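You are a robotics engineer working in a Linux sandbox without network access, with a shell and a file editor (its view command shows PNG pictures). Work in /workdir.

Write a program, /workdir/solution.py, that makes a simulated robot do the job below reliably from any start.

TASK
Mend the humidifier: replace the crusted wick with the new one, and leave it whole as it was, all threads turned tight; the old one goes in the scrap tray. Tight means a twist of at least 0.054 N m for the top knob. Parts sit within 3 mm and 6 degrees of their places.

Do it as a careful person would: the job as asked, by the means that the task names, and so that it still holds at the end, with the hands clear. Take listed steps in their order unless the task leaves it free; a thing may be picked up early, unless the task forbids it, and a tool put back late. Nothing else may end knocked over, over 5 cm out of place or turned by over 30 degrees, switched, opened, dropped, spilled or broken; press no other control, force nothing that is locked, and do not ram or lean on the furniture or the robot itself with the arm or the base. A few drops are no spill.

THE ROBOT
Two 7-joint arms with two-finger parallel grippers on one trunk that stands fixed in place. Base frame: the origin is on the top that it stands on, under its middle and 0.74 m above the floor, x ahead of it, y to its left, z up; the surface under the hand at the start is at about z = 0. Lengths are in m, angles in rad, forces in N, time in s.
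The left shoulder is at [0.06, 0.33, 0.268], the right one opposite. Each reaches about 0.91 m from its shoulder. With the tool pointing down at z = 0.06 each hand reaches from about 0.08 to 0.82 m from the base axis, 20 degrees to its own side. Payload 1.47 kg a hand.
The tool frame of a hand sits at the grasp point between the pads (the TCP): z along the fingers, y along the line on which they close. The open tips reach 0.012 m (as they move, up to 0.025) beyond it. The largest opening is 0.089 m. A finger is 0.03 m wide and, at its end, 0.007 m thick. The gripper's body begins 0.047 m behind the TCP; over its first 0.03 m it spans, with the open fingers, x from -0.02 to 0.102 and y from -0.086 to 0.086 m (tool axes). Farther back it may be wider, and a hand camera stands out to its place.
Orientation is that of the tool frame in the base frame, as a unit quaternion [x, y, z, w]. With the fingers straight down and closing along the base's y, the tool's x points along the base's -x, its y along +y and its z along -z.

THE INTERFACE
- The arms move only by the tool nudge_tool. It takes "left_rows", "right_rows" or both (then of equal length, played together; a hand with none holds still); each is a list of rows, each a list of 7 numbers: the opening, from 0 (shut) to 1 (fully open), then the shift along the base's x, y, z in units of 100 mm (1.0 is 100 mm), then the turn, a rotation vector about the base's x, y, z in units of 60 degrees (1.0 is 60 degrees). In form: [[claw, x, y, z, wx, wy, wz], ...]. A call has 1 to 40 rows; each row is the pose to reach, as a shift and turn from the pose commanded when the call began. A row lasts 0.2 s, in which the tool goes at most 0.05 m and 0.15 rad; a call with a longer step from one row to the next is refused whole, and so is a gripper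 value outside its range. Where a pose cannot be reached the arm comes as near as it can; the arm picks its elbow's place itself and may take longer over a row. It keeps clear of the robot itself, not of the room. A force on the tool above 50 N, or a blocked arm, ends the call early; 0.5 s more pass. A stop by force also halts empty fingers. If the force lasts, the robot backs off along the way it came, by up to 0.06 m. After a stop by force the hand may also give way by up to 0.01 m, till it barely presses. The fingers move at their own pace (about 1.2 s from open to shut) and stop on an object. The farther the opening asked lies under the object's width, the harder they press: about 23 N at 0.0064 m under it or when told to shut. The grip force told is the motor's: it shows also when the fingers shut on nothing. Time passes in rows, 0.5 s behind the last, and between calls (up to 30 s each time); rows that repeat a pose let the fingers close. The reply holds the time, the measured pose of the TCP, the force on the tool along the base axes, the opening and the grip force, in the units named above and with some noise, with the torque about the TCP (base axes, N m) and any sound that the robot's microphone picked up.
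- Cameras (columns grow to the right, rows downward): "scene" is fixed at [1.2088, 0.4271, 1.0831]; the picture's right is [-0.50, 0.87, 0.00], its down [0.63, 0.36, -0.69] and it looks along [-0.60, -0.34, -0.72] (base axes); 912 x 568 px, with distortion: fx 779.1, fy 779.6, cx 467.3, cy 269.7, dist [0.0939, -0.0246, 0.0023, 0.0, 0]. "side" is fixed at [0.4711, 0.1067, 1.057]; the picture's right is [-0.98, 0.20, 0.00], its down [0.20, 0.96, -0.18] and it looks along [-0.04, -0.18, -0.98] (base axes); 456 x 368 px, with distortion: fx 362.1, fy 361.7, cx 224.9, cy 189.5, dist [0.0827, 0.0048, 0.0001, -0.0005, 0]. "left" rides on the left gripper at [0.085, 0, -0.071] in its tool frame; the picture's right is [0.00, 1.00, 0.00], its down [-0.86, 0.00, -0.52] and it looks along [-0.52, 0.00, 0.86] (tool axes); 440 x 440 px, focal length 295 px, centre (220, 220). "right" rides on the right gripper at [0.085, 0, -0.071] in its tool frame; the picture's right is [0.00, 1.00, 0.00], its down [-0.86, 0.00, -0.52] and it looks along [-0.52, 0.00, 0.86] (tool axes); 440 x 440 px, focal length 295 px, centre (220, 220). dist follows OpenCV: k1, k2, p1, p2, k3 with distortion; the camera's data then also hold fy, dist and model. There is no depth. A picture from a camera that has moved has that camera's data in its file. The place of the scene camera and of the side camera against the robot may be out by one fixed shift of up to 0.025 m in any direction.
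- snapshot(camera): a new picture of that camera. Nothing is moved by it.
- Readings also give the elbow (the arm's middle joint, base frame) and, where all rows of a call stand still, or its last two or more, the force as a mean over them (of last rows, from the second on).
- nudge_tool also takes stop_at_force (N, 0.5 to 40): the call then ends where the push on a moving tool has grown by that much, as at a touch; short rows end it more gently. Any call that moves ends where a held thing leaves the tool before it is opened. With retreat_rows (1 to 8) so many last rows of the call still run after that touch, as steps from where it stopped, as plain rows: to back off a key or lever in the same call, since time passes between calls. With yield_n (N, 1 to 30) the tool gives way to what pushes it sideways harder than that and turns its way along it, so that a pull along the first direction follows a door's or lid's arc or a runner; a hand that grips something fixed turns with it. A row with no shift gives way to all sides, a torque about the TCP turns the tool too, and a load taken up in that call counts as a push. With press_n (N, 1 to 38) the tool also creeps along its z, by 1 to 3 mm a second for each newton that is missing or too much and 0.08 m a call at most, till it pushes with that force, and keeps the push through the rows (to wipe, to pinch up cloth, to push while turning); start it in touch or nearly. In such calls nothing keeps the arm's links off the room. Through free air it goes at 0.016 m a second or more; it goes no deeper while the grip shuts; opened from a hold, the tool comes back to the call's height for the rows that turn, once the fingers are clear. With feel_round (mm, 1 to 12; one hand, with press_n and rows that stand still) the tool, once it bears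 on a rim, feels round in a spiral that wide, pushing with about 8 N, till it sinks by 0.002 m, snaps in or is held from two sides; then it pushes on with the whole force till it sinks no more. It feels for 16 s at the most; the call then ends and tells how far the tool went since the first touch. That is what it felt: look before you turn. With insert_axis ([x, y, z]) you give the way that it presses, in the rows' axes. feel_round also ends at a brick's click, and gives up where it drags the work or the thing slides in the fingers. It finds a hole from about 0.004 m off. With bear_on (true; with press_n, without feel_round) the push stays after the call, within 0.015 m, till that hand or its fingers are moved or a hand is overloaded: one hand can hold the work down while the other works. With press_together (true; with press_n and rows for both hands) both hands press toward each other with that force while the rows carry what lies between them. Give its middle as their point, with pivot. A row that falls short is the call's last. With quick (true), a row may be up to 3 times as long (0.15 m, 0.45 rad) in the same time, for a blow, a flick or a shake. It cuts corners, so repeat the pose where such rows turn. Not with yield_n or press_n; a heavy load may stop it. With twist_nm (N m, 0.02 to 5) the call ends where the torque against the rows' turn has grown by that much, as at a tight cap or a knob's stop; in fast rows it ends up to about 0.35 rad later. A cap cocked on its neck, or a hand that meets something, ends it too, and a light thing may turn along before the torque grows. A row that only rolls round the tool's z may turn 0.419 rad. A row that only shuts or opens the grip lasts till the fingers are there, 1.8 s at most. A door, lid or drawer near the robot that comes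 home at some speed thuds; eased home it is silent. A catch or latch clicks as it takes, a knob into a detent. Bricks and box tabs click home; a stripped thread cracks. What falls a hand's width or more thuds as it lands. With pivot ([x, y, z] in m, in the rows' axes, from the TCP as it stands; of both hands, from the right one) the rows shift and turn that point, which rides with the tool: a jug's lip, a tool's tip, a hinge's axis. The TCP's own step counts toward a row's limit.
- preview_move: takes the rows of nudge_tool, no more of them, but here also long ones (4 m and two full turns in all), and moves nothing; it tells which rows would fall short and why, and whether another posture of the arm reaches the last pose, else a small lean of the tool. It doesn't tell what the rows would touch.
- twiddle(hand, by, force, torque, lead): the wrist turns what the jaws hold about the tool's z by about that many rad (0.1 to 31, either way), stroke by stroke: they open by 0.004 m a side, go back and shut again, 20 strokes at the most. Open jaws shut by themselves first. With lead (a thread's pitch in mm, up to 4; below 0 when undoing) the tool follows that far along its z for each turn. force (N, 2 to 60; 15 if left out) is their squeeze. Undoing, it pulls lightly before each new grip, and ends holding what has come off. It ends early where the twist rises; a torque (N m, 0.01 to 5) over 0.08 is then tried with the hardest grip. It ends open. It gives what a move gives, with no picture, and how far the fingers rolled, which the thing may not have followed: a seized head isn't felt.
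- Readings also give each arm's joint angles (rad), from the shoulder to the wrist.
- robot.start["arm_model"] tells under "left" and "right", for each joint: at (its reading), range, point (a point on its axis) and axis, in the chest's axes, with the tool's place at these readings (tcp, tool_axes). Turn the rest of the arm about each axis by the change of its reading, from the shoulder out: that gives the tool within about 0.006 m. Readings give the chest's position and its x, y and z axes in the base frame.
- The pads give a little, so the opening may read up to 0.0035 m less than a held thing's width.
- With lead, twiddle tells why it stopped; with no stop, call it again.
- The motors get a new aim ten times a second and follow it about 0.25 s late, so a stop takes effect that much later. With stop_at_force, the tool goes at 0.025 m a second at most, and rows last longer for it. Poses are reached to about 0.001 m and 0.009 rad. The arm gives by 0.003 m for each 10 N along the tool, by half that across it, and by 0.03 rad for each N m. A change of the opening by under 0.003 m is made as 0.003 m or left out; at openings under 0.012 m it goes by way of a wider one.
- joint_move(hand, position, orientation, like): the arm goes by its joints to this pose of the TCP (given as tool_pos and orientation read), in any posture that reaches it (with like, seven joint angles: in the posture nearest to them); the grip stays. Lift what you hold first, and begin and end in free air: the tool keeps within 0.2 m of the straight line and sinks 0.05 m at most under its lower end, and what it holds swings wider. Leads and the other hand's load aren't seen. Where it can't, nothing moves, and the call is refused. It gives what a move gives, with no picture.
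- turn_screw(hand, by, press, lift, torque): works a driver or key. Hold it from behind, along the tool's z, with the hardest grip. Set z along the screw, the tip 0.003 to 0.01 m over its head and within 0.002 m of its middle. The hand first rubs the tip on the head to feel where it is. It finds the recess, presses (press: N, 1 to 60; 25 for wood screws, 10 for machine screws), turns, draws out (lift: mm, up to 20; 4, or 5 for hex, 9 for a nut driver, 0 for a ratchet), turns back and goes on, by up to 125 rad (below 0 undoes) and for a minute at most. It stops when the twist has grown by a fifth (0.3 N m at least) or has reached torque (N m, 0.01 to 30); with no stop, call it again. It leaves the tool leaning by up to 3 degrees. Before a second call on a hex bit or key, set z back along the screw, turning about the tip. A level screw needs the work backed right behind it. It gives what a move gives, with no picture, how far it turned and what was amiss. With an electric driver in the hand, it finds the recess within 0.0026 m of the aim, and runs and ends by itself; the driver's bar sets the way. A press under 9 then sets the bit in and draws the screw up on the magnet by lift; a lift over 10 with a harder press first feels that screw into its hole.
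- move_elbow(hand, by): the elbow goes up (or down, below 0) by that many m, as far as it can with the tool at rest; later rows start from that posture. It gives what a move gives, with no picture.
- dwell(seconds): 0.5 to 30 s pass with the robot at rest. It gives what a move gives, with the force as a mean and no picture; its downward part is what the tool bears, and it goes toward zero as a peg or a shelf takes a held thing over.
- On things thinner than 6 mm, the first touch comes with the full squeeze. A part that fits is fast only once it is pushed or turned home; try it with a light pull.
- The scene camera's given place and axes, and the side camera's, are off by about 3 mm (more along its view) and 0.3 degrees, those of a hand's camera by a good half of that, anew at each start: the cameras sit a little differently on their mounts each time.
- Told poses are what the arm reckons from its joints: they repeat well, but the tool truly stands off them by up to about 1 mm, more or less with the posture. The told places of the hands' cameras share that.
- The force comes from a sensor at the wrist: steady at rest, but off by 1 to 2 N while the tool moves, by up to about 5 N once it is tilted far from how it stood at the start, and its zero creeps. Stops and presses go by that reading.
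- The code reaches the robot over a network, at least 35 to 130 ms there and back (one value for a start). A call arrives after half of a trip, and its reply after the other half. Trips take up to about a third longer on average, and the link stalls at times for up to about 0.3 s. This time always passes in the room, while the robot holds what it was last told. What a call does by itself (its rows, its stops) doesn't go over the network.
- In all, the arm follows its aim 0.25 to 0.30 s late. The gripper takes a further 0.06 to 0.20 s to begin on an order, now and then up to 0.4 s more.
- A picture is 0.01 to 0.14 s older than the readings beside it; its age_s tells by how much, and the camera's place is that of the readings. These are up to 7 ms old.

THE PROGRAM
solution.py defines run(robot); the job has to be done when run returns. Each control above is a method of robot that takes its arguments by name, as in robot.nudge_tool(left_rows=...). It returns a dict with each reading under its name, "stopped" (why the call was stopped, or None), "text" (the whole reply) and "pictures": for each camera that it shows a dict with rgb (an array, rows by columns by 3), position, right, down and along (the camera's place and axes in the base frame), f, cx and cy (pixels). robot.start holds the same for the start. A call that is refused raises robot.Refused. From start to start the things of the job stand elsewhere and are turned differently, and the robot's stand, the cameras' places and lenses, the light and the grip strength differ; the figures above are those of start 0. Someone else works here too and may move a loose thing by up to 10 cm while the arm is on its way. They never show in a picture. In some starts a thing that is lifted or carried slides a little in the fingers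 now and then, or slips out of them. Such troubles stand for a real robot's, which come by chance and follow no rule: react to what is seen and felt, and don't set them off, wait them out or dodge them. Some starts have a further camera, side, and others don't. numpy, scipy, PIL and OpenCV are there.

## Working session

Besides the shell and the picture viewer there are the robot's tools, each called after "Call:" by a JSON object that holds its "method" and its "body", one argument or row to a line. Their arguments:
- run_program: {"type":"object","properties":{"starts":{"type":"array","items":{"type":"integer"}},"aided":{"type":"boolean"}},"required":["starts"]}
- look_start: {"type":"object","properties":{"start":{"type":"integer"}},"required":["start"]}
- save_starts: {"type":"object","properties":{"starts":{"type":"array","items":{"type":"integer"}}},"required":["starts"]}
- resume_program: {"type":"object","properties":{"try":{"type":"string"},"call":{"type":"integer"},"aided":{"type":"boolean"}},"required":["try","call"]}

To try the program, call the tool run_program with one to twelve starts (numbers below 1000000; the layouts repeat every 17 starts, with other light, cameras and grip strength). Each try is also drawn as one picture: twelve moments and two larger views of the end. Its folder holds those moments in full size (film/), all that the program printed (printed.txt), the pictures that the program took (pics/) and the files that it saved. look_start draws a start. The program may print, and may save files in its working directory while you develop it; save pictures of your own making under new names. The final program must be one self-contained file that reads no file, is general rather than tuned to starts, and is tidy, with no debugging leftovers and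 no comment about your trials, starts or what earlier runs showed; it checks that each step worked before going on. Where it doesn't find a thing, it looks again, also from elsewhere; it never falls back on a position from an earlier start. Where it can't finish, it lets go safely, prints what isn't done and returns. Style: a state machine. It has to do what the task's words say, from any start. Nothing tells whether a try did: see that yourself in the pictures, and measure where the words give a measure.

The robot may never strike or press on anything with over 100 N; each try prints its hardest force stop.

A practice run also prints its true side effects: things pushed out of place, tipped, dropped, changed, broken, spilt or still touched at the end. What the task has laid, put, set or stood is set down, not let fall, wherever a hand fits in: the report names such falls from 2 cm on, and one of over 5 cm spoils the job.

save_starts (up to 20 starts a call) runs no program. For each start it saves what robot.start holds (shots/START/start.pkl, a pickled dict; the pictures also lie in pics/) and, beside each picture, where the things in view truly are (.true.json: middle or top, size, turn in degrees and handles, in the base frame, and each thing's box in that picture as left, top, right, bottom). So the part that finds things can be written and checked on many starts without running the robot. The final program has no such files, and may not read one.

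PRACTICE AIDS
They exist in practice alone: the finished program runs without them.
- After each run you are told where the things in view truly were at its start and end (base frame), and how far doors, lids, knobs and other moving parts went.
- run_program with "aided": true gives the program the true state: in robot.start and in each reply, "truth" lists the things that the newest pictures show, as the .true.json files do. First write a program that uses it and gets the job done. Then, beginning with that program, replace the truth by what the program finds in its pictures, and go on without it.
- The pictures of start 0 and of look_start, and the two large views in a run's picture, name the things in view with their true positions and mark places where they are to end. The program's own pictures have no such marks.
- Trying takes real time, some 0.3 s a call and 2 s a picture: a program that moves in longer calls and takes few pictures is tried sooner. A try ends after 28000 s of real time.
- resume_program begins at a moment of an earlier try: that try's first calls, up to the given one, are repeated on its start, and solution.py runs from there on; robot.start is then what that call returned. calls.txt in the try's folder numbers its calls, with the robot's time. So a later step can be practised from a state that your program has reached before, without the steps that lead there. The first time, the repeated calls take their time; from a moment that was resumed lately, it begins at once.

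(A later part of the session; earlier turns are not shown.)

```bash
cd /workdir && cat src/vision.py src/parts.py
```

```text
"""Replaces the crusted wick of a humidifier.

One arm, the one away from the leaflet, unscrews the knob, lifts the parts off the rod one by one and parks
them, sets the old wick in the scrap tray, threads the new wick and the parts back on, and tightens the knob.
Things are found by fitting their outlines to the hand camera's pictures, before every grasp and insertion.
"""
from collections import Counter
from contextlib import suppress
from dataclasses import dataclass, replace
from functools import lru_cache
from itertools import chain

import cv2
import numpy as np
from scipy.ndimage import maximum_filter
from scipy.spatial.transform import Rotation

UP = np.array([0.0, 0.0, 1.0])
ZERO = np.zeros(3)
EYE = np.eye(3)


class Stuck(Exception):
    """The job can't go on."""


class Setback(Exception):
    """A step didn't work, and is to be planned again from where things are now."""


class Misheld(Setback):
    """The held part has to be set down and taken anew."""


class Lost(Setback):
    """The part that is astray has to be looked for."""


# ---------------------------------------------------------------- geometry

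def turn(vector):
    return Rotation.from_rotvec(vector).as_matrix()


def rotvec(matrix):
    return Rotation.from_matrix(matrix).as_rotvec()


def unit(v):
    return v / (np.linalg.norm(v, axis=-1, keepdims=True) + 1e-12)


def wrap(angle, period=2 * np.pi):
    return (angle + period / 2) % period - period / 2


def heading(angle):
    return np.stack([np.cos(angle), np.sin(angle), np.zeros_like(angle)], -1)


def apart(a, b):
    """The level distance between points."""
    return np.linalg.norm(a[..., :2] - b[..., :2], axis=-1)


def lattice(xs, ys, z=0.0):
    x, y = np.meshgrid(xs, ys, indexing="ij")
    return np.stack([x, y, np.full_like(x, z)], -1)


class Pose:
    """A place and its axes; for a part, the middle of its foot with z along its hole."""

    def __init__(self, position, axes=EYE):
        self.position, self.axes = np.array(position, float), axes

    def to_world(self, points):
        return points @ self.axes.T + self.position

    def to_local(self, points):
        return (points - self.position) @ self.axes

    def shifted(self, shift):
        return Pose(self.position + shift, self.axes)

    def at_height(self, z):
        return Pose([*self.position[:2], z], self.axes)

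    def turned(self, vector, about):
        rotation = turn(vector)
        return Pose(about + rotation @ (self.position - about), rotation @ self.axes)

    def then(self, other):
        return Pose(self.to_world(other.position), self.axes @ other.axes)

    def inverse(self):
        return Pose(-self.position @ self.axes, self.axes.T)

    @property
    def lean(self):
        return np.arccos(np.clip(self.axes[2, 2], -1, 1))

    @property
    def leaning_toward(self):
        return np.arctan2(self.axes[1, 2], self.axes[0, 2])


# ---------------------------------------------------------------- pictures

class View:
    """A picture, the pose of its camera (x right, y down, z along) and the pixels that are to be ignored."""

    def __init__(self, picture, camera=None, hidden=None, mat_tone=None):
        if camera is None:
            axes = np.column_stack([picture["right"], picture["down"], picture["along"]])
            camera = Pose(picture["position"], Rotation.from_matrix(axes).as_matrix())
        self.camera, self.mat_tone = camera, mat_tone
        self.smooth = cv2.GaussianBlur(picture["rgb"].astype(np.float32), (0, 0), 0.7)
        self.height, self.width = self.smooth.shape[:2]
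        self.hidden = np.zeros((self.height, self.width), bool) if hidden is None else hidden
        self.focal = np.array([picture["f"], picture.get("fy", picture["f"])], float)
        self.centre = np.array([picture["cx"], picture["cy"]], float) - 0.5
        self.dist = np.array(picture.get("dist", np.zeros(5)), float)
        level = cv2.GaussianBlur(np.sqrt(self.smooth + 10), (0, 0), 0.8)
        dx, dy = cv2.Sobel(level, -1, 1, 0, ksize=1), cv2.Sobel(level, -1, 0, 1, ksize=1)
        self.slopes = np.dstack([(dx * dx).sum(2), (dx * dy).sum(2), (dy * dy).sum(2)])

    def project(self, points):
        local = self.camera.to_local(points)
        xy = local[..., :2] / np.maximum(local[..., 2:], 1e-5)
        if self.dist.any():
            k1, k2, p1, p2, k3 = self.dist
            x, y = xy[..., 0], xy[..., 1]
            r2 = np.minimum(x * x + y * y, 1.5)
            gain = 1 + r2 * (k1 + r2 * (k2 + r2 * k3))
            xy = np.stack([x * gain + 2 * p1 * x * y + p2 * (r2 + 2 * x * x),
                           y * gain + 2 * p2 * x * y + p1 * (r2 + 2 * y * y)], -1)
        return np.clip(xy * self.focal + self.centre, -9000, 9000)

    def shows(self, pixels):
        col, row = np.rint(pixels[..., 0]).astype(int), np.rint(pixels[..., 1]).astype(int)
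        inside = (col >= 3) & (col < self.width - 3) & (row >= 3) & (row < self.height - 3)
        return inside & ~self.hidden[np.clip(row, 0, self.height - 1), np.clip(col, 0, self.width - 1)]

    def hide(self, points):
        """Ignores the pixels that the hull of these points covers."""
        mask = np.zeros(self.hidden.shape, np.uint8)
        cv2.fillConvexPoly(mask, cv2.convexHull(np.rint(self.project(points)).astype(np.int32)), 1)
        self.hidden = self.hidden | (cv2.dilate(mask, np.ones((7, 7), np.uint8)) > 0)

    @staticmethod
    def sample(image, pixels):
        flat = pixels.reshape(-1, 2).astype(np.float32)
        count = len(flat)
        flat = np.pad(flat, ((0, 1024 - count % 1024), (0, 0))).reshape(-1, 1024, 2)
        values = cv2.remap(image, flat, None, cv2.INTER_LINEAR, borderMode=cv2.BORDER_REPLICATE)
        return values.reshape((-1,) + image.shape[2:])[:count].reshape(pixels.shape[:-1] + image.shape[2:])

    def tones(self, pixels):
        """Redness, blueness and brightness as logarithms, so that light and colour cast only add to them."""
        red, green, blue = np.moveaxis(np.log(self.sample(self.smooth, pixels) + 6), -1, 0)
        return np.stack([red - green, blue - green, (red + green + blue) / 3], -1)

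    def likeness(self, points, colour):
        """How like the colour (0 to 1) the picture is at each point, and whether the point shows."""
        pixels = self.project(points)
        middle, spread = colour
        off = (self.tones(pixels) - self.mat_tone - middle) / spread
        shown = self.shows(pixels)
        return np.exp(-0.5 * (off ** 2).sum(-1)) * shown, shown

    def normals(self, points, tangents):
        pixels = self.project(points)
        along = unit(self.project(points + 1e-4 * tangents) - pixels)
        return pixels, np.column_stack([-along[:, 1], along[:, 0]])

    def edge_match(self, pixels, normals):
        """How well each set of pixels (last axes: point, xy) lies on edges with these normals."""
        (nx, ny), slopes = normals.T, self.sample(self.slopes, pixels)
        across = slopes[..., 0] * nx * nx + 2 * slopes[..., 1] * nx * ny + slopes[..., 2] * ny * ny
        along = slopes[..., 0] + slopes[..., 2] - across
        strength = np.sqrt(np.maximum(across - 6 * along, 0)) * self.shows(pixels)
        return (strength / (strength + 0.6)).mean(-1)

    def best_shift(self, pixels, normals, reach):
        """The shift (px) that lays an outline best on the edges, and how well it does."""
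        steps = np.arange(-reach, reach + 0.1, 1.5)
        shifts = lattice(steps, steps)[..., :2].reshape(-1, 2)
        every = len(pixels) // 200 + 1
        score = self.edge_match(pixels[::every] + shifts[:, None], normals[::every])
        score *= 1 - 0.1 * (shifts ** 2).sum(1) / reach ** 2
        return shifts[score.argmax()], score.max()

    def edges_near(self, pixels, normals, reach):
        """The offset (px) along each normal to the likeliest colour edge, and that edge's strength."""
        steps = np.arange(-reach - 1.5, reach + 1.51, 0.5)
        across = np.column_stack([normals[:, 1], -normals[:, 0]])
        line = pixels[:, None] + steps[None, :, None] * normals[:, None]
        colour = sum(self.sample(self.smooth, line + k * across[:, None]) for k in (-1, 0, 1)) / 3
        level = np.sqrt(colour + 10)
        slope = np.linalg.norm(level[:, 2:] - level[:, :-2], axis=2)
        plain = np.linalg.norm(colour[:, 2:] - colour[:, :-2], axis=2)
        peak = (plain[:, 1:-1] >= plain[:, :-2]) & (plain[:, 1:-1] > plain[:, 2:])
        where = steps[2:-2]
        merit = np.sqrt(slope[:, 1:-1]) * peak * np.exp(-0.5 * (where / (0.8 * reach)) ** 2)
        best, rows = merit.argmax(1), np.arange(len(pixels))
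        before, at, after = plain[rows, best], plain[rows, best + 1], plain[rows, best + 2]
        fine = 0.25 * (before - after) / np.minimum(before - 2 * at + after, -1e-6)
        return where[best] + np.clip(fine, -0.25, 0.25), slope[rows, best + 1] * peak[rows, best]


class Shape:
    """A solid of revolution about z, from closed anticlockwise (radius, height) profiles in mm.

    Blockers hide edges and show none of their own; wires are further edges, as points and tangents in m.
    """

    CELL = 0.00025

    def __init__(self, profiles, blockers=(), wires=None):
        self.profiles = [np.array(p, float) / 1000 for p in profiles]
        self.blockers = [np.array(p, float) / 1000 for p in blockers]
        self.wires = wires
        self.corners = np.vstack(self.profiles + self.blockers)
        self.radius, self.height = self.corners.max(0)
        self.waist = UP * self.corners[self.corners[:, 0] == self.radius, 1].mean()
        self.solid = self.raster(self.profiles)
        self.cover = self.raster(self.profiles + self.blockers)

    def raster(self, profiles):
        grid = np.zeros((int(self.height / self.CELL) + 3, int(self.radius / self.CELL) + 3), np.uint8)
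        for profile in profiles:
            cv2.fillPoly(grid, [np.rint(profile / self.CELL).astype(np.int32)], 1)
        return cv2.erode(grid, np.ones((3, 3), np.uint8)) > 0

    def in_sight(self, points, eye, grid):
        rays = unit(eye - points)
        far = np.hypot(2 * self.radius, self.height)
        steps = np.concatenate([np.arange(0.0003, 0.012, 0.0006), np.arange(0.012, far, 0.0015)])
        march = points[:, None] + steps[None, :, None] * rays[:, None]
        col = np.rint(np.hypot(march[..., 0], march[..., 1]) / self.CELL).astype(int)
        row = np.rint(march[..., 2] / self.CELL).astype(int)
        inside = (row >= 0) & (row < grid.shape[0]) & (col < grid.shape[1])
        return ~(inside & grid[np.clip(row, 0, grid.shape[0] - 1), np.minimum(col, grid.shape[1] - 1)]).any(1)

    def outline(self, eye, spacing):
        """Points and tangents of the rims and silhouettes that show from `eye`, in the shape's own frame."""
        off_axis, bearing = np.hypot(eye[0], eye[1]) + 1e-9, np.arctan2(eye[1], eye[0])
        points, tangents = [], []
        for profile in self.profiles:
            sides = np.roll(profile, -1, 0) - profile
            outward = unit(np.column_stack([sides[:, 1], -sides[:, 0]]))
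            for i, (r, z) in enumerate(profile):
                if r > 0:
                    phi = np.linspace(0, 2 * np.pi, max(12, int(2 * np.pi * r / spacing)), endpoint=False)
                    lit = [n[0] * (off_axis * np.cos(phi) - r) + n[1] * (eye[2] - z) > 0
                           for n in (outward[i - 1], outward[i])]
                    sharp = outward[i - 1] @ outward[i] < 0.8
                    phi = phi[(lit[0] != lit[1]) | (lit[0] & sharp)] + bearing
                    points.append(r * heading(phi) + z * UP)
                    tangents.append(heading(phi + np.pi / 2))
                n = outward[i]
                cosine = (r * n[0] - n[1] * (eye[2] - z)) / (n[0] * off_axis) if n[0] > 0.05 else 2
                if abs(cosine) < 1:
                    count = int(np.linalg.norm(sides[i]) / spacing)
                    rz = profile[i] + np.outer((np.arange(count) + 0.5) / max(count, 1), sides[i])
                    for phi in bearing + np.arccos(cosine) * np.array([-1, 1]):
                        points.append(np.outer(rz[:, 0], heading(phi)) + np.outer(rz[:, 1], UP))
                        tangents.append(np.tile(unit(sides[i, 0] * heading(phi) + sides[i, 1] * UP), (count, 1)))
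        points, tangents = np.vstack(points), np.vstack(tangents)
        seen = self.in_sight(points, eye, self.cover)
        points, tangents = points[seen], tangents[seen]
        if self.wires is not None:
            every = max(1, int(spacing / 0.001))
            wire, along = self.wires[0][::every], self.wires[1][::every]
            seen = self.in_sight(wire, eye, self.solid)
            points, tangents = np.vstack([points, wire[seen]]), np.vstack([tangents, along[seen]])
        return points, tangents

    def outline_in(self, view, pose):
        """The edges that the view shows, some 3 pixels apart, in the shape's own frame."""
        eye = pose.to_local(view.camera.position)
        points, tangents = self.outline(eye, 3 * np.linalg.norm(eye - UP * self.height / 2) / view.focal[0])
        shown = view.shows(view.project(pose.to_world(points)))
        return points[shown], tangents[shown]

    def filling(self, count):
        """Points spread through the solid."""
        rows, cols = np.nonzero(self.solid)
        weights = np.cumsum(cols + 1.0)
        pick = np.searchsorted(weights, (np.arange(count) + 0.5) / count * weights[-1])
        return self.CELL * (cols[pick, None] * heading(2.4 * np.arange(count)) + rows[pick, None] * UP)

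    def hull(self):
        ring = heading(np.linspace(0, 2 * np.pi, 24, endpoint=False))
        return (self.corners[:, :1, None] * ring + self.corners[:, 1:, None] * UP).reshape(-1, 3)


def fit(scene, spread, slack=9):
    """Finds the values for which `scene(values)`, a list of (view, shape, pose), lies on the pictures' edges.

    The values start at zero, are expected within `spread`, and the outlines within `slack` pixels.
    Returns the values and the share of the outlines that found an edge.
    """
    values, spread = np.zeros(len(spread)), np.array(spread)
    for reach in (4, 3, 2):
        marks = []
        for view, shape, pose in scene(values):
            points, tangents = shape.outline_in(view, pose)
            if len(points) < 12:
                return values, 0.0
            pixels, normals = view.normals(pose.to_world(points), tangents @ pose.axes.T)
            if slack:
                pixels = pixels + view.best_shift(pixels, normals, slack)[0]
            offset, strength = view.edges_near(pixels, normals, reach)
            marks.append((points, pixels + normals * offset[:, None], normals, strength))

        def misses(trial):
            return np.concatenate([((view.project(pose.to_world(points)) - edges) * normals).sum(1)
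                                   for (view, _, pose), (points, edges, normals, _) in zip(scene(trial), marks)])

        strength = np.concatenate([mark[3] for mark in marks])
< truncated lines 323-389 >
..., 0, 0), (0.04, 0.035, 0.5))
WOOD = colour((0.29, -0.17, 0.3), (0.045, 0.06, 0.4))
RED = colour((0.95, -0.05, 0), (0.25, 0.12, 0.6))
TEAL = colour((-0.45, 0.11, -0.2), (0.19, 0.06, 0.6))
WHITE = colour((0.135, 0.035, 0.5), (0.045, 0.045, 0.45))
GREY = colour((0.1, 0.1, 0.1), (0.04, 0.035, 0.45))
BLACK = colour((0.14, 0.07, -0.6), (0.055, 0.055, 0.5))
YELLOW = colour((0.29, -0.75, -0.1), (0.09, 0.25, 0.6))
BLUE = colour((-0.12, 0.48, -0.25), (0.14, 0.17, 0.6))
BROWN = colour((0.34, -0.38, -0.4), (0.09, 0.11, 0.7))


@dataclass(frozen=True, eq=False)
class Part:
    name: str
    shape: Shape
    colour: tuple
    seat: float = 0.0       # its foot over the bowl's foot, when mounted
    width: float = 0.0      # where the fingers take it
    grip: float = 0.0       # the fingers' lowest corner over its foot
    tilts: tuple = ()       # the hand's leans (degrees) at which it clears the rod
    entry: float = 0.0      # where the rod enters it, over its foot


def tube(hole, radius, height):
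    return [(hole, 0), (radius, 0), (radius, height), (hole, height)]


def flanged(hole, radius, thickness, hub, height):
    return [(hole, 0), (radius, 0), (radius, thickness), (hub, thickness), (hub, height), (hole, height)]


def fan_blades():
    """The straight edges of the seven pitched blades, as points 1 mm apart and their tangents."""
    points, tangents = [], []
    pitched = turn([0.386, 0, 0])
    for start, end in (((17.5, -5.2), (34, -9.5)), ((17.5, 5.2), (34, 9.5)), ((38.5, -6), (38.5, 6))):
        line = np.linspace([*start, 0], [*end, 0], int(np.linalg.norm(np.subtract(end, start)))) @ pitched.T
        for k in range(7):
            spun = (line + 5.6 * UP) @ turn(UP * k * 2 * np.pi / 7).T / 1000
            points.append(spun)
            tangents.append(np.tile(unit(spun[-1] - spun[0]), (len(spun), 1)))
    return np.vstack(points), np.vstack(tangents)


ROD_TOP = 0.169
ROD = [(0, 30), (3.9, 30), (3.9, 168), (3, 169), (0, 169)]
BOWL = Part("bowl", Shape([[(0, 0), (60.7, 0), (62, 3), (62, 35.6), (57.8, 35.6), (57, 7.6), (0, 7.6)]]), TEAL)
OLD_WICK = Part("old wick", Shape([tube(9.8, 27, 59.5)]), BROWN, 0.008, 0.052, 0.038, (40,))
NEW_WICK = Part("new wick", OLD_WICK.shape, WHITE, 0.008, 0.052, 0.038, (40,))
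RETAINER = Part("retainer", Shape([flanged(4.3, 29.1, 2.1, 10.7, 14.4)]), BLUE, 0.068, 0.0213, 0.0045, (40,))
FAN = Part("fan", Shape([tube(4.2, 15.8, 23.3)], [tube(15, 39, 11)], fan_blades()), BLACK, 0.083, 0.0312, 0.012, (40,))
SPACER = Part("spacer", Shape([tube(4.4, 10, 15.1)]), YELLOW, 0.107, 0.02, 0.0035, (0, 12, 25))
HOUSING = Part("housing", Shape([[(0, 5.7), (62, 5.7), (61.9, 28), (60.2, 46), (57.5, 64), (54.4, 80), (50, 94.7),
                                  (41.8, 96.7), (41.8, 94.7), (0, 94.7)],
                                 [(4.3, 92), (14, 92), (14, 109.4), (4.3, 109.4)]], [tube(54, 57, 5.7)]),
               WHITE, 0.030, 0.028, 0.099, (0, 12, 25), entry=0.094)
DEFLECTOR = Part("deflector", Shape([flanged(4, 40, 2.1, 11.8, 16)]), GREY, 0.140, 0.024, 0.005, (0, 12, 25))
KNOB = Part("knob", Shape([[(0, 0), (13.8, 0), (13.8, 12.4), (11, 16.5), (0, 16.5)]]),
            TEAL, 0.158, 0.0277, 0.0035, (0,))
REVERSIBLE = (OLD_WICK, NEW_WICK, SPACER)
MOUNTED = (RETAINER, FAN, SPACER, HOUSING, DEFLECTOR, KNOB)

BOARD_TOP = 0.009
TRAY_FLOOR, TRAY_RIM = 0.013, 0.031
TRAY_HALF = np.array([0.065, 0.055, 0.0])


def seated(part, lower=0.0):
    """The part's profiles and blockers (mm) at its seat, over a foot that lies `lower` (m) above the bowl's."""
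    lift = [0, part.seat - lower]
    return [[(p + lift) * 1000 for p in group] for group in (part.shape.profiles, part.shape.blockers)]


@lru_cache(maxsize=None)
def humidifier(stack):
    """The bowl and rod with these parts on; the loose-fitting inner parts only hide edges."""
    profiles, blockers = [ROD], []
    for part in (BOWL, *stack):
        solid, rest = seated(part)
        (profiles if part in (BOWL, HOUSING, DEFLECTOR, KNOB) else blockers).extend(solid)
        blockers.extend(rest)
    return Part("humidifier", Shape(profiles, blockers), WHITE if HOUSING in stack else TEAL)


def upturned(part, pose):
    return pose.turned(np.pi * pose.axes[:, 0], pose.to_world(UP * part.shape.height / 2))


@lru_cache(maxsize=None)
def colour_points(part):
    """Points that have the part's colour, and points just around it, in its own frame."""
    radius, height = part.shape.radius, part.shape.height
    inner = part.shape.filling(40)
    if part.name == "humidifier":
        inner = inner[(inner[:, 2] > 0.036) == (part.colour is WHITE)]
        height = inner[:, 2].max()
    ring = (radius + 0.008) * heading(np.linspace(0, 2 * np.pi, 12, endpoint=False))
    return inner, np.vstack([ring, ring + UP * height])


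ADRIFT = (0.005, 0.005, 0.005), (0.12, 0.12, 0.12)
LEANS = [lean * heading(2 * np.pi * k / count)
         for lean, count in ((0, 1), (0.15, 5), (0.35, 8), (0.6, 11), (0.9, 14), (1.25, 16), (np.pi / 2, 18))
         for k in range(count)]


@dataclass
class Sighting:
    pose: Pose
    edges: float
    tint: float

    @property
    def score(self):
        return self.edges * min(1.0, self.tint / 0.3)

    @property
    def sure(self):
        return self.edges > 0.8 or (self.edges > 0.5 and self.tint > 0.15)


def best_spin(views, shape, guess, slack):
    """The guess, turned about its own axis so that the fan's blades lie best on the pictures."""
    spun = [guess.then(Pose(ZERO, turn(UP * k * 0.09))) for k in range(-5, 5)]
    return guess if shape.wires is None else max(spun, key=lambda pose: rough_match(views, shape, pose, slack))


def sight(views, part, guess, shift=(0.006, 0.006, 0.0007), tilt=(0.003, 0.003, 0), axes=EYE, slack=9):
    """Fits the part near the guess; by default it stands upright on a surface of known height."""
    tilt = *tilt[:2], tilt[2] if part.shape.wires is None else 0.1
    pose, edges = fit_pose(views, part.shape, best_spin(views, part.shape, guess, slack), shift, tilt, axes, slack)
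    like, shown = np.hstack([view.likeness(pose.to_world(colour_points(part)[0]), part.colour) for view in views])
    return Sighting(pose, edges, like.sum() / shown.sum() if shown.any() else edges)


def showing(views, part, pose):
    """The views that show most of the part at this pose."""
    points = pose.to_world(part.shape.hull())
    return [view for view in views if view.shows(view.project(points)).mean() > 0.7]


def sight_held(view, part, guess, tool):
    """Fits a part between the fingers, where it may have slid along the pads and turned about their line."""
    free = (0.003, 0.0007, 0.003), (0.025, 0.09, 0.01), tool.axes
    seen = sight([view], part, guess, *free)
    if seen.edges > 0.85:
        return seen
    slid = [guess.turned(pitch * tool.axes[:, 1], tool.to_world(0.01 * UP)).shifted(slide * tool.axes[:, 2])
            for pitch in (-0.12, 0, 0.12) for slide in (0, 0.007)]
    other = max((sight([view], part, pose, *free, slack=20) for pose in slid), key=lambda other: other.edges)
    other = sight([view], part, other.pose, *free)
    return other if other.edges > seen.edges + 0.1 else seen


def search(view, part, guess, span, allowed):
    """The best sighting of the part, standing as in the guess within `span` (m) of it; None if there is none."""
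    steps = np.arange(-span, span, max(0.005, part.shape.radius / 5))
    places = lattice(steps, steps) + guess.position
    inner, outer = (points @ guess.axes.T for points in colour_points(part))
    found = []
    for place in peaks(colour_score(view, part.colour, inner, outer, places) * allowed(places), places):
        near = slide_onto_edges(view, part.shape, Pose(place, guess.axes), 0.8 * part.shape.radius + 0.006)
        found.append(sight([view], part, near, (0.008, 0.008, 0.003), slack=6))
    found = [seen for seen in found if seen.edges > 0.65 and seen.tint > 0.15
             and allowed(seen.pose.position) and showing([view], part, seen.pose)]
    return max(found, key=lambda seen: seen.score, default=None)


def search_all(views, *where):
    """Searches several views, and believes the sighting that most of them agree on."""
    found = [seen for seen in (search(view, *where) for view in views) if seen]
    return max(found, default=None, key=lambda seen: seen.score + sum(
        other.score for other in found if apart(other.pose.position, seen.pose.position) < 0.015))


def search_fallen(views, part, guesses, around, span, bench):
    """The pose of a part that may lean, lie upside down or rest on something; None if two views don't show it."""
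    shape, middle = part.shape, UP * part.shape.height / 2

    def merit(seen):
        hull = seen.pose.to_world(shape.hull())
        afloat = abs((hull - bench.surface(hull))[:, 2].min()) - 0.003
        return seen.score * (1 - np.clip(20 * afloat, 0, 0.15))

    def refined(pose):
        seen = Sighting(pose, 0, 0)
        for slack in (16, 6):
            witnesses = showing(views, part, seen.pose)
            seen = sight(witnesses, part, seen.pose, *ADRIFT, seen.pose.axes, slack) if witnesses[1:] else seen
        return seen

    steps = np.arange(-span, span, max(0.006, shape.radius / 4))
    places = np.stack([lattice(steps, steps) + [*around[:2], z] for z in np.arange(0, 0.18, 0.012)])
    score = np.sum([[colour_score(view, part.colour, *colour_points(part), level) for level in places]
                    for view in views], 0)
    found = [refined(guess) for guess in guesses]
    for place in peaks(score * bench.open_at(places), places, 3):
        witnesses = showing(views, part, Pose(place))[:2]
        if witnesses and max(map(merit, found), default=0) < 0.75:
            poses = [Pose(place).turned(lean, place + middle) for lean in LEANS]
            poses += [] if part in REVERSIBLE else [upturned(part, pose) for pose in poses]
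            poses = [best_spin(witnesses[:1], shape, pose, 12) for pose in poses]
            found += map(refined, sorted(poses, key=lambda pose: -rough_match(witnesses, shape, pose, 16))[:12])
    best = max(found, key=merit, default=None)
    return best.pose if best and merit(best) > 0.4 else None


def search_tray(views, around, span):
    """The scrap tray's pose from its red, within `span` (m) of a point; None if the views don't show it."""
    steps = np.arange(-span, span, 0.004)
    cells = lattice(steps, steps) + [*around[:2], TRAY_RIM - 0.006]
    red, other = np.zeros(cells.shape[:2]), np.zeros(cells.shape[:2])
    for view in views:
        like, shown = view.likeness(cells, RED)
        red, other = red + (like > 0.1), other + (shown & (like <= 0.1))
    votes = np.sign(2 * red - other).astype(np.float32)
    stencil = lattice(*[np.arange(-24, 25) * 0.004] * 2)
    best, pose = 0.45, None
    for yaw in np.radians(np.arange(-90, 90, 10)):
        beyond = (np.abs(stencil @ turn(UP * yaw)) - TRAY_HALF)[..., :2].max(-1)
        kernel = ((beyond < 0) * 1.0 - 0.5 * ((beyond >= 0) & (beyond < 0.012))) / np.sum(beyond < 0)
        score = cv2.filter2D(votes, -1, kernel, borderType=cv2.BORDER_CONSTANT)
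        i, j = np.unravel_index(score.argmax(), score.shape)
        if score[i, j] > best:
            best, pose = score[i, j], Pose([*cells[i, j, :2], TRAY_FLOOR], turn(UP * yaw))
    return pose


# ---------------------------------------------------------------- the bench

def mat_tone(view):
    """The mat's tone in this camera: the commonest greenish one in front of the robot."""
    pixels = view.project(lattice(np.arange(0.25, 0.75, 0.005), np.arange(-0.18, 0.18, 0.005), BOARD_TOP))
    tones = view.tones(pixels[view.shows(pixels)])
    tries = lattice(np.arange(-0.24, 0.07, 0.01), np.arange(-0.26, 0.07, 0.01))[..., :2].reshape(-1, 2)
    near = np.linalg.norm(tones[::3, None, :2] - tries, axis=2) < 0.025
    return np.median(tones[::3][near[:, near.sum(0).argmax()]], 0)


class Bench:
    """The board, the bare table beside it and the leaflet that stands on its other side."""

    CELL = 0.005
    RIM = 0.008
    LEAFLET_TOP = 0.27
    LEAFLET_SLOPE = 2.0

    def __init__(self, views):
        self.cells = lattice(np.arange(0, 1, self.CELL), np.arange(-0.5, 0.5, self.CELL))
        mat, _ = self.marked(views, self.cells + UP * BOARD_TOP, MAT)
        count, labels, stats, _ = cv2.connectedComponentsWithStats(mat.astype(np.uint8))
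        if count < 2:
            raise Stuck("the board is not to be seen")
        corners = self.cells[labels == 1 + stats[1:, cv2.CC_STAT_AREA].argmax()][:, :2]
        middle, sides, angle = cv2.minAreaRect(corners.astype(np.float32))
        yaw = wrap(np.radians(angle) + (np.pi / 2 if sides[1] > sides[0] else 0), np.pi)
        self.board = Pose([*middle, BOARD_TOP], turn(UP * yaw))
        self.half = np.array([max(sides), min(sides)]) / 2 + self.RIM
        wood, _ = self.marked(views, self.cells, WOOD)
        table = (wood | (self.beyond_board(self.cells) < 0.03)).astype(np.uint8)
        self.to_edge = cv2.distanceTransform(table, cv2.DIST_L2, 5) * self.CELL
        strips = {side: self.strip(side, views) for side in (1, -1)}
        self.free_side = min(strips, key=lambda side: strips[side][1].mean())
        self.leaflet = self.posts(*strips[-self.free_side])

    @staticmethod
    def marked(views, points, tone):
        """Where any of the views shows the colour at a lattice of points, and where any shows them at all."""
        likes, shown = zip(*(view.likeness(points, tone) for view in views))
        found = cv2.medianBlur((np.max(likes, 0) > 0.12).astype(np.uint8), 5)
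        return found > 0, np.any(shown, 0)

    def strip(self, side, views):
        """A lattice on the table beside a long edge of the board, and where something covers it."""
        along = np.arange(-self.half[0] - 0.1, self.half[0] + 0.2, self.CELL)
        out = side * (self.half[1] + np.arange(0.01, 0.17, self.CELL))
        points = self.board.to_world(lattice(along, out, -BOARD_TOP))
        wood, shown = self.marked(views, points, WOOD)
        return points, shown & ~wood

    def posts(self, points, covered):
        """The leaning leaflet as upright cylinders (x, y, radius, top)."""
        top = np.minimum(self.LEAFLET_SLOPE * self.CELL * np.cumsum(covered, 1), self.LEAFLET_TOP)
        posts = np.dstack([points[..., :2], np.full(top.shape, 0.008), top])[::4, ::4]
        return posts[covered[::4, ::4]]

    def beyond_board(self, points):
        return (np.abs(self.board.to_local(points))[..., :2] - self.half).max(-1)

    def on_board(self, points):
        return self.beyond_board(points) < 0

    def open_at(self, points):
        """Whether a thing could lie there: anywhere but in the leaflet."""
        return self.free_side * self.board.to_local(points)[..., 1] > -self.half[1] - 0.03

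    def surface(self, points):
        """The points, put down on the board or the table."""
        return points * [1, 1, 0] + UP * BOARD_TOP * self.on_board(points)[..., None]
```

```bash
cd /workdir && sed -n 320,379p src/vision.py; sed -n 1,12p src/parts.py; cat src/hand.py src/plan.py
```

```text
                                   for (view, _, pose), (points, edges, normals, _) in zip(scene(trial), marks)])

        strength = np.concatenate([mark[3] for mark in marks])
        trust = np.clip(strength, 0, 0.8) * (strength > 0.2)
        miss = misses(values)
        slopes = np.column_stack([(misses(values + 0.01 * step) - miss) / 0.01 for step in np.diag(spread)])
        step = np.zeros(len(values))
        for scale in np.geomspace(40 if slack else reach, reach / 3, 7):
            weight = trust / (1 + ((miss + slopes @ step) / scale) ** 2) ** 2
            step = np.linalg.solve((slopes.T * weight) @ slopes + np.eye(len(values)),
                                   -(slopes.T * weight) @ miss - values / spread)
        values, slack = values + step * spread, 0
    return values, float(np.mean((np.abs(miss + slopes @ step) < 0.9) & (strength > 0.2)))


def fit_pose(views, shape, guess, shift, tilt=(0, 0, 0), axes=EYE, slack=9):
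    """Refines a pose that may be off by `shift` (m) along and `tilt` (rad) about the given axes."""
    middle = guess.to_world(UP * shape.height / 2)

    def pose(values):
        return guess.turned(axes @ values[3:], middle).shifted(axes @ values[:3])

    spread = np.add([*shift, *tilt], 1e-7)
    values, share = fit(lambda values: [(view, shape, pose(values)) for view in views], spread, slack)
    return pose(values), share


def rough_match(views, shape, pose, slack):
    """How well the outline lies on the views' edges when it may shift by `slack` pixels in each."""
    outlines = [(view, *shape.outline_in(view, pose)) for view in views]
    return sum(view.best_shift(*view.normals(pose.to_world(points), tangents @ pose.axes.T), slack)[1]
               for view, points, tangents in outlines if len(points) >= 12) / len(views)


def colour_score(view, colour, inner, outer, places):
    """How far, at each of the places, the `inner` points have the colour and the `outer` ones lack it."""
    like, shown = view.likeness(places[..., None, :] + inner, colour)
    inside = like.sum(-1) / np.maximum(shown.sum(-1), 0.6 * len(inner))
    like, shown = view.likeness(places[..., None, :] + outer, colour)
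    return inside - like.sum(-1) / np.maximum(shown.sum(-1), 1)


def peaks(score, places, count=4):
    """The places of a lattice where the score peaks, best first."""
    top = (score >= maximum_filter(score, 7)) & (score > 0.08)
    return places[top][np.argsort(-score[top])[:count]]


def slide_onto_edges(view, shape, guess, span):
    """The guess, shifted level by up to `span` (m) to where its outline lies best on the picture's edges."""
    points, tangents = shape.outline_in(view, guess)
    if len(points) < 12:
        return guess
    every = len(points) // 120 + 1
    points = guess.to_world(points[::every])
    _, normals = view.normals(points, tangents[::every] @ guess.axes.T)
    steps = np.arange(-span, span, max(2 * np.linalg.norm(guess.position - view.camera.position) / view.focal[0],
                                       span / 22))
    shifts = lattice(steps, steps).reshape(-1, 3)
    return guess.shifted(shifts[view.edge_match(view.project(points + shifts[:, None]), normals).argmax()])


# ---------------------------------------------------------------- the things

def colour(middle, spread):
    """A colour as View.tones gives it, relative to the board's green mat."""
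    return np.array(middle), np.array(spread)


MAT = colour((0, 0, 0), (0.04, 0.035, 0.5))
WOOD = colour((0.29, -0.17, 0.3), (0.045, 0.06, 0.4))
RED = colour((0.95, -0.05, 0), (0.25, 0.12, 0.6))


# ---------------------------------------------------------------- the hand

CAMERA = Pose([0.085, 0.0, -0.0705], np.array([[0.0, -0.856, -0.517], [1.0, 0.0, 0.0], [0.0, -0.517, 0.856]]))
FULL_OPENING = 0.089
ROW_TURN, ROW_ROLL = 0.14, 0.41
EASY_SWING = np.radians(45)


def tool_axes(azimuth, tilt=0.0):
    """Fingers down, leaning by `tilt` toward `azimuth`, with the camera behind them."""
    z = np.sin(tilt) * heading(azimuth) - np.cos(tilt) * UP
    y = heading(azimuth + np.pi / 2)
    return np.column_stack([np.cross(y, z), y, z])


def azimuth_of(tool):
    return np.arctan2(-tool.axes[0, 1], tool.axes[1, 1])


def tilt_of(tool):
    return np.pi - tool.lean


def tip_reach(opening):
    """How far the finger tips reach beyond the TCP: the links swing forward as they shut."""
    return np.sqrt(0.055 ** 2 - (0.0355 - (FULL_OPENING - opening) / 2) ** 2) - 0.030


def finger_mask(picture, opening):
    """The pixels of a hand camera's picture that the hand itself may cover."""
    mask = np.zeros(picture["rgb"].shape[:2], np.uint8)
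    pad, tip = opening / 2, tip_reach(opening)
    links = [[(0.016, pad, tip - 0.003), (0.016, pad + 0.007, tip - 0.003), (0.012, pad + 0.007, tip),
              (0.012, pad, tip), (0.016, pad, tip - 0.045), (0.016, pad + 0.010, tip - 0.045)],
             [(0.016, pad + 0.008, tip - 0.038), (0.016, pad + 0.020, tip - 0.038), (0.010, pad + 0.012, tip - 0.02),
              (0.016, pad + 0.003, tip - 0.05), (0.016, 0.012, -0.06), (0.016, 0.028, -0.06)],
             [(0.008, pad + 0.010, tip - 0.04), (0.008, pad + 0.040, tip - 0.055), (0.008, 0.065, -0.07),
              (0.008, 0.03, -0.07)]]
    for link in links:
        for side in (-1, 1):
            local = CAMERA.to_local(np.array([(sign * x, side * y, z) for x, y, z in link for sign in (-1, 1)]))
            pixels = picture["f"] * local[:, :2] / local[:, 2:] + [picture["cx"], picture["cy"]]
            cv2.fillConvexPoly(mask, cv2.convexHull(np.rint(pixels).astype(np.int32)), 1)
    mask[-18:] = 1
    return cv2.dilate(mask, cv2.getStructuringElement(cv2.MORPH_ELLIPSE, (13, 13))) > 0


@lru_cache(maxsize=None)
def hand_spheres(opening):
    """The hand as spheres (x, y, z, radius) in the tool frame; the wrist link may stand on any side."""
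    pad, tip = opening / 2, tip_reach(opening)
    half = [(x, pad + 0.004, tip - back, 0.007) for x in (-0.008, 0.008) for back in (0.007, 0.02, 0.033)]
    half += [(0, pad + 0.014, tip - 0.045, 0.016), (0, pad / 2 + 0.04, -0.055, 0.024), (0, 0.025, -0.085, 0.038),
             (0.09, 0.01, -0.08, 0.02), (0.065, 0.008, -0.11, 0.022)]
    middle = [(-0.04, 0, -0.1, 0.022), (0, 0, -0.13, 0.052), (0, 0, -0.18, 0.05), (0, 0, -0.23, 0.05)]
    wrist = [(0.076 * np.cos(a), 0.076 * np.sin(a), -0.247, 0.055) for a in np.arange(8) * np.pi / 4]
    return np.array(half + [(x, -y, z, r) for x, y, z, r in half] + middle + wrist)


def placed_spheres(tool, opening):
    spheres = hand_spheres(opening)
    return np.column_stack([tool.to_world(spheres[:, :3]), spheres[:, 3]])


def lowest(spheres):
    return (spheres[:, 2] - spheres[:, 3]).min()


def clearance(spheres, posts):
    """The least gap between spheres (x, y, z, radius) and upright cylinders (x, y, radius, top)."""
    beside = np.maximum(apart(spheres[:, None], posts) - posts[:, 2], 0)
    above = np.maximum(spheres[:, 2, None] - posts[:, 3], 0)
    return (np.hypot(beside, above) - spheres[:, 3, None]).min(initial=1.0)


class Hand:
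    """One arm: its readings, the pose it was last told (`aim`), its camera and its moves."""

    REACH = 0.64

    def __init__(self, robot, side):
        self.robot, self.side = robot, side
        self.sign = 1 if side == "left" else -1
        model = robot.start["arm_model"][side]
        self.shoulder = np.add(robot.start["chest position"], model["point"][1])
        self.roll_sign = np.sign(model["axis"][6][2])
        self.camera, self.mat_tone, self.claw = CAMERA, None, 1.0
        self.note(robot.start)
        self.aim = self.pose

    def note(self, reply):
        self.reply = reply
        self.pose = Pose(self.read("tool_pos"), Rotation.from_quat(self.read("orientation")).as_matrix())
        self.opening = float(self.read("opening"))
        self.force, self.twist = self.read("wrist_force"), self.read("wrist_torque")[2]

    def read(self, name):
        return np.array(self.reply[f"{self.side}_{name}"], float)

    def look(self, picture=None):
        picture = picture or self.robot.snapshot(camera=self.side)["pictures"][self.side]
        view = View(picture, self.pose.then(self.camera), finger_mask(picture, self.opening), self.mat_tone)
        if self.mat_tone is None:
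            self.mat_tone = view.mat_tone = mat_tone(view)
        return view

    def bearing(self, point):
        return np.arctan2(*(point - self.shoulder)[1::-1])

    def swing(self, tool):
        """The hand's azimuth against the arm's bearing; the wrist's range ends near 0 and near a full turn."""
        return self.sign * (azimuth_of(tool) - self.bearing(tool.position)) % (2 * np.pi)

    def azimuth_at(self, point, swing):
        return self.bearing(point) + self.sign * swing

    def upright_at(self, point):
        """The pose at this point with the fingers straight down and the wrist at ease."""
        return Pose(point, tool_axes(self.azimuth_at(point, EASY_SWING)))

    def spare(self, tool):
        """How much reach (m) the arm has left at this pose, outward or inward."""
        x, y, z = tool.to_local(self.shoulder) + 0.247 * UP
        span = np.hypot(np.hypot(x, y) - 0.076, z)
        return min(self.REACH - span, span - 0.16)

    def line(self, start, end, step):
        """Poses from start to end, one a row, turning the way that keeps the wrist in its range."""
        spin = self.sign * (self.swing(end) - self.swing(start))
        spin += wrap(self.bearing(end.position) - self.bearing(start.position))
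        rest, shift = rotvec(turn(-UP * spin) @ end.axes @ start.axes.T), end.position - start.position
        count = int(np.ceil(max(np.linalg.norm(shift) / step, np.linalg.norm(UP * spin + rest) / ROW_TURN, 1)))
        return [Pose(start.position + t * shift, turn(t * spin * UP) @ turn(t * rest) @ start.axes)
                for t in np.arange(1, count + 1) / count]

    def row(self, shift, rotation):
        return [self.claw, *(10 * shift).tolist(), *(rotation / np.radians(60)).tolist()]

    def rows(self, poses):
        return [self.row(p.position - self.aim.position, rotvec(p.axes @ self.aim.axes.T)) for p in poses]

    def nudge(self, rows, end, **options):
        """Plays the rows; returns why they stopped early, or None."""
        self.note(self.robot.nudge_tool(**{f"{self.side}_rows": rows}, **options))
        stopped = self.reply["stopped"]
        if stopped or abs(end.position[2] - self.pose.position[2]) > 0.0012:
            end = end.at_height(self.pose.position[2])
        astray = (np.linalg.norm(end.position - self.pose.position) > 0.003
                  or np.linalg.norm(rotvec(end.axes @ self.pose.axes.T)) > 0.02)
        self.aim = self.pose if astray or (stopped and "twist_nm" in options) else end
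        return stopped

    def move(self, *legs, opening=None, **options):
        """Goes along legs of (pose, metres a row); returns why it stopped early, or None."""
        if opening is not None:
            self.claw = min(opening / FULL_OPENING, 1.0)
        poses = []
        for end, step in legs:
            poses += self.line(poses[-1] if poses else self.aim, end, step)
        while poses:
            turned = [np.linalg.norm(rotvec(p.axes @ self.aim.axes.T)) > 2.8 for p in poses[:40]]
            count = turned.index(True) if any(turned) else len(turned)
            stopped = self.nudge(self.rows(poses[:count]), poses[count - 1], **options)
            if stopped:
                return stopped
            poses = poses[count:]
        return None

    def grip(self, opening):
        self.move((self.aim, 1), opening=opening)

    def roll(self, angle, rise=0.0, per_row=ROW_ROLL, about=None, opening=None, **options):
        """Turns the upright hand anticlockwise from above, about itself or a point; opens first if asked."""
        rows = []
        if opening is not None:
            self.claw = opening / FULL_OPENING
            rows.append(self.row(ZERO, ZERO))
        about = self.aim.position if about is None else about
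        count = int(np.ceil(abs(angle) / per_row)) or 1
        for t in np.arange(1, count + 1) / count:
            end = self.aim.turned(UP * angle * t, about).shifted(UP * rise * t)
            rows.append(self.row(end.position - self.aim.position, UP * angle * t))
        return self.nudge(rows, end, **options)

    def roll_room(self, way, limit=2.4):
        """The roll (rad, anticlockwise from above) that is left to the wrist in this direction."""
        return way * limit - self.roll_sign * self.read("joint angles")[6]

    def reaches(self, *poses):
        """Asks the robot whether it can go through these poses from here."""
        way = self.line(self.aim, poses[0], 1)
        rows = self.rows([way[len(way) // 2], *poses])
        return "every row is in reach" in self.robot.preview_move(**{f"{self.side}_rows": rows})


# ---------------------------------------------------------------- planning

SWINGS = np.radians([45, 58, 35, 72, 88, 105, 125, 150, 25, 175])
WIDEST_SWING = 3.5
OTHER_TILTS = (0, 20, 40, -20, -40, -55)
EASY_REACH = 0.34, 0.68
CRUISE = 0.197
SPARE_OPENING = 0.016
HAND_ROOM = 0.08
NO_ROOM = np.zeros((0, 4))


def open_for(part):
    return part.width + SPARE_OPENING


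def intended_hold(part, degrees):
    """The part's pose in the tool frame when the hand takes it with this lean."""
    corner = np.array([0.011 * abs(degrees) / 40 - 0.015, 0, part.grip])
    tcp = corner - tool_axes(0.0, np.radians(abs(degrees))) @ [0.015, 0, tip_reach(part.width)]
    return Pose(tcp * [np.copysign(1, degrees), 1, 1], tool_axes(0.0, np.radians(degrees))).inverse()


def hold_tilt(hold):
    """The lean (degrees) that the hand has when the held part is upright."""
    return np.degrees(np.arctan2(-hold.axes[0, 2], -hold.axes[2, 2]))


def tool_for(hold, place, azimuth):
    """The tool pose, heading along `azimuth`, at which the held part has the pose `place`."""
    tool = hold.inverse()
    return place.then(Pose(ZERO, turn(UP * (azimuth - azimuth_of(tool))))).then(tool)


def post(part, pose):
    """An upright cylinder (x, y, radius, top) round the part."""
    hull = pose.to_world(part.shape.hull())
    middle = (hull.min(0) + hull.max(0)) / 2
    return [*middle[:2], apart(hull, middle).max(), hull[:, 2].max()]


class World:
    """Where everything is believed to be, and where the hand has room to work."""

    def __init__(self, hand, bench, base, tray, wick):
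        self.hand, self.bench, self.base, self.tray = hand, bench, base, tray
        self.stack = (OLD_WICK, *MOUNTED)       # the parts on the rod, from below
        self.lying = {NEW_WICK: wick}           # the loose parts
        self.astray = None                      # the loose part that has to be picked up before all else
        self.obstacles = list(bench.leaflet)
        self.knob_rise = 0.0                    # how far up its thread the knob is

    def seat(self, part):
        return self.base.at_height(BOARD_TOP + part.seat)

    def knob(self):
        return self.seat(KNOB).shifted(UP * self.knob_rise)

    def on_rod(self, pose):
        return apart(pose.position, self.base.position) < 0.004 and pose.lean < 0.06

    def in_tray(self, pose):
        return (np.abs(self.tray.to_local(pose.position)) < TRAY_HALF - 0.02)[:2].all()

    def on_floor(self, pose):
        """The upright pose on the tray, board or table under this one."""
        return Pose(pose.position).at_height(TRAY_FLOOR if self.in_tray(pose) else self.bench.surface(pose.position)[2])

    def settled(self, pose):
        """A sighted pose without its spin, made true where the part is on the rod or flat on the floor."""
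        if self.on_rod(pose):
            return self.base.at_height(pose.position[2])
        if pose.lean < 0.05 and abs(pose.position[2] - self.on_floor(pose).position[2]) < 0.003:
            return self.on_floor(pose)
        return Pose(pose.position, turn(unit(np.cross(UP, pose.axes[:, 2])) * pose.lean))

    def cruise(self):
        """The height that passes over everything."""
        return max([CRUISE] + [post(part, pose)[3] + 0.015 for part, pose in self.lying.items()])

    def posts(self, *without):
        """Everything that the hand has to keep clear of, but for the things named."""
        posts = [post(part, pose) for part, pose in self.lying.items() if part not in without]
        if BOWL not in without:
            posts += [post(part, self.seat(part)) for part in (BOWL, *self.stack)]
            posts.append([*self.base.position[:2], 0.005, BOARD_TOP + ROD_TOP])
        if "tray" not in without:
            corners = self.tray.to_world(lattice([-0.03, 0.03], [-0.02, 0.02]).reshape(-1, 3))
            posts += [[x, y, 0.048, TRAY_RIM] for x, y, _ in corners]
        return np.reshape(posts + self.obstacles, (-1, 4))

    def stances(self, part, hold, place, posts, first=None):
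        """Tool poses that have the part at `place` and can lift it from there, as (cost, pose), best first."""
        azimuths = [] if first is None else [first]
        if place.lean > 0.2:
            azimuths += [place.leaning_toward, place.leaning_toward + np.pi]
        azimuths += [self.hand.azimuth_at(place.position, swing) for swing in SWINGS]
        options = []
        for rank, azimuth in enumerate(azimuths):
            tool = tool_for(hold, place, azimuth)
            spare = min(self.hand.spare(tool), self.hand.spare(tool.shifted(UP * (CRUISE - place.position[2]))))
            level = abs(tool.axes[2, 1]) < 0.26 and tilt_of(tool) < 1.15
            if spare > 0 and level and 0.3 < self.hand.swing(tool) < WIDEST_SWING:
                spheres = placed_spheres(tool, open_for(part))
                gap = clearance(spheres, posts)
                cost = 0.002 * rank + max(0, 0.025 - gap) + 0.5 * max(0, 0.02 - spare)
                if gap > 0.003 and lowest(spheres) > self.bench.surface(place.position)[2]:
                    options.append((cost - 0.02 * (azimuth is first), tool))
        return sorted(options, key=lambda option: option[0])

    def rod_tilts(self, part):
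        """The leans with which the part can be taken off or put on the rod, best first."""
        options = {tilt: self.stances(part, intended_hold(part, tilt), self.seat(part), self.posts(BOWL, part))
                   for tilt in part.tilts}
        return sorted((tilt for tilt in options if options[tilt]), key=lambda tilt: options[tilt][0][0] + tilt * 4e-4)

    def needed_room(self, part):
        """The room that the hand will need for the wicks, as spheres."""
        jobs = [(self.seat(OLD_WICK), self.posts(BOWL, part)), (Pose(self.tray.position), self.posts("tray", part))]
        if NEW_WICK in self.lying:
            jobs.append((self.lying[NEW_WICK], self.posts(NEW_WICK, part)))
        best = [self.stances(OLD_WICK, intended_hold(OLD_WICK, 40), *job)[:1] for job in jobs]
        return np.vstack([NO_ROOM] + [placed_spheres(tool, open_for(OLD_WICK)) for _, tool in sum(best, [])])

    def neighbours(self):
        """The loose parts that may keep the hand from the one that is astray, the worst first."""
        gaps = {part: apart(pose.position, self.lying[self.astray].position) - part.shape.radius - part.shape.height
                for part, pose in self.lying.items() if part is not self.astray and not self.in_tray(pose)}
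        return sorted((part for part in gaps if gaps[part] < HAND_ROOM), key=gaps.get)

    def free_spot(self, part, holds, posts, room):
        """A place near the humidifier where the part can stand and be handled with each of these holds."""
        radius = part.shape.radius
        spots, to_edge = self.bench.surface(self.bench.cells[::3, ::3]), self.bench.to_edge[::3, ::3]
        flat = np.abs(self.bench.beyond_board(spots)) > radius + 0.014
        usable = flat & (self.bench.on_board(spots) | (to_edge > radius + 0.03)) & self.bench.open_at(spots)
        spots, to_edge = spots[usable], to_edge[usable]
        gap = (apart(spots[:, None], posts) - posts[:, 2]).min(1) - radius
        reach = apart(spots, self.hand.shoulder)
        strain = np.maximum(0, [0.1 - radius - gap, 0.12 - to_edge, EASY_REACH[0] - reach, reach - EASY_REACH[1]])
        cost = apart(spots, self.base.position) + 2 * strain.sum(0)
        order = [i for i in np.argsort(cost) if gap[i] > 0.018]
        for margin, limit in ((0.02, 0.008), (0.008, 0.02), (-1, 1)):
            for spot in spots[order]:
                if clearance(room, np.array([[*spot[:2], radius, spot[2] + part.shape.height]])) < margin:
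                    continue
                options = [self.stances(part, hold, Pose(spot), posts) for hold in holds]
                if all(options) and max(option[0][0] for option in options) < limit:
                    return Pose(spot), options[0][0][1]
        return None

    def parking_spot(self, part, hold):
        """A spot for the held part, from which it can go on the rod, that leaves room for the parts to come."""
        taken = self.posts(part)
        if self.astray:
            taken = np.vstack([taken, [*self.lying[self.astray].position[:2], part.shape.height + HAND_ROOM, -1]])
        posts, room = taken, self.needed_room(part)
        to_come = self.stack if OLD_WICK in self.stack else ()
        for other in (RETAINER, FAN, HOUSING):
            tilts = self.rod_tilts(other) if other in to_come else []
            found = tilts and self.free_spot(other, [intended_hold(other, tilts[0])], posts, room)
            if found:
                posts = np.vstack([posts, post(other, found[0])])
                room = np.vstack([room, placed_spheres(found[1], open_for(other))])
        holds = [hold] + [intended_hold(part, tilt) for tilt in self.rod_tilts(part)[:1]]
        found = self.free_spot(part, holds, posts, room) or self.free_spot(part, holds, taken, NO_ROOM)
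        if not found:
            raise Stuck(f"there is no room to set the {part.name} down")
        return found[0]

    def righting(self, part):
        """How to turn a toppled part far toward upright: its width, and the tool poses that take and leave it."""
        pose, posts, options = self.lying[part], self.posts(part), []
        waist = pose.to_world(part.shape.waist)
        floor = self.on_floor(Pose(waist))
        wide = replace(part, width=2 * part.shape.radius, grip=max(0.002, (waist - floor.position)[2] - 0.012))
        for tilt in (42, -58, 30, -42):
            azimuth = pose.leaning_toward + np.pi * (tilt > 0)
            for cost, tool in self.stances(wide, intended_hold(wide, tilt), floor, posts, azimuth):
                hold = tool.inverse().then(pose)
                lean = np.clip(hold_tilt(hold), -65, 42)
                if abs(hold.axes[1, 2]) < 0.25:
                    options.append((cost + 0.002 * abs(hold_tilt(hold) - lean), tool, lean))
        for _, tool, lean in sorted(options, key=lambda option: option[0])[:6]:
            hold = Pose(UP * (0.028 + part.shape.radius / 3), tool_axes(0.0, np.radians(lean))).inverse()
            found = self.free_spot(wide, [hold], posts, NO_ROOM)
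            if found:
                return wide.width, tool, found[1]
        return None

    def knob_spare(self, point):
        """The reach that the arm has left when it turns the knob of a humidifier standing there."""
        return self.hand.spare(tool_for(intended_hold(KNOB, 0), Pose(point).at_height(CRUISE), 0.0))

    def clear_way(self, goal):
        """The least gap to other things as the humidifier goes straight to the goal."""
        way, posts = np.linspace(self.base.position, goal, 8)[1:], self.posts(BOWL)
        return (apart(way[:, None], posts) - posts[:, 2]).min() - BOWL.shape.radius

    def work_spot(self):
        """The nearest place on the board where the arm can turn the knob with ease."""
        steps = np.arange(-0.2, 0.2, 0.01)
        spots = (lattice(steps, steps) + self.base.position).reshape(-1, 3)
        spots = spots[self.bench.beyond_board(spots) < -BOWL.shape.radius - 0.012]
        options = [(apart(spot, self.base.position) + 3 * max(0, 0.04 - self.clear_way(spot)), tuple(spot))
                   for spot in spots if self.knob_spare(spot) > 0.03 and self.clear_way(spot) > 0.01]
        if not options:
            raise Stuck("the knob is out of reach")
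        return np.array(min(options)[1])
```

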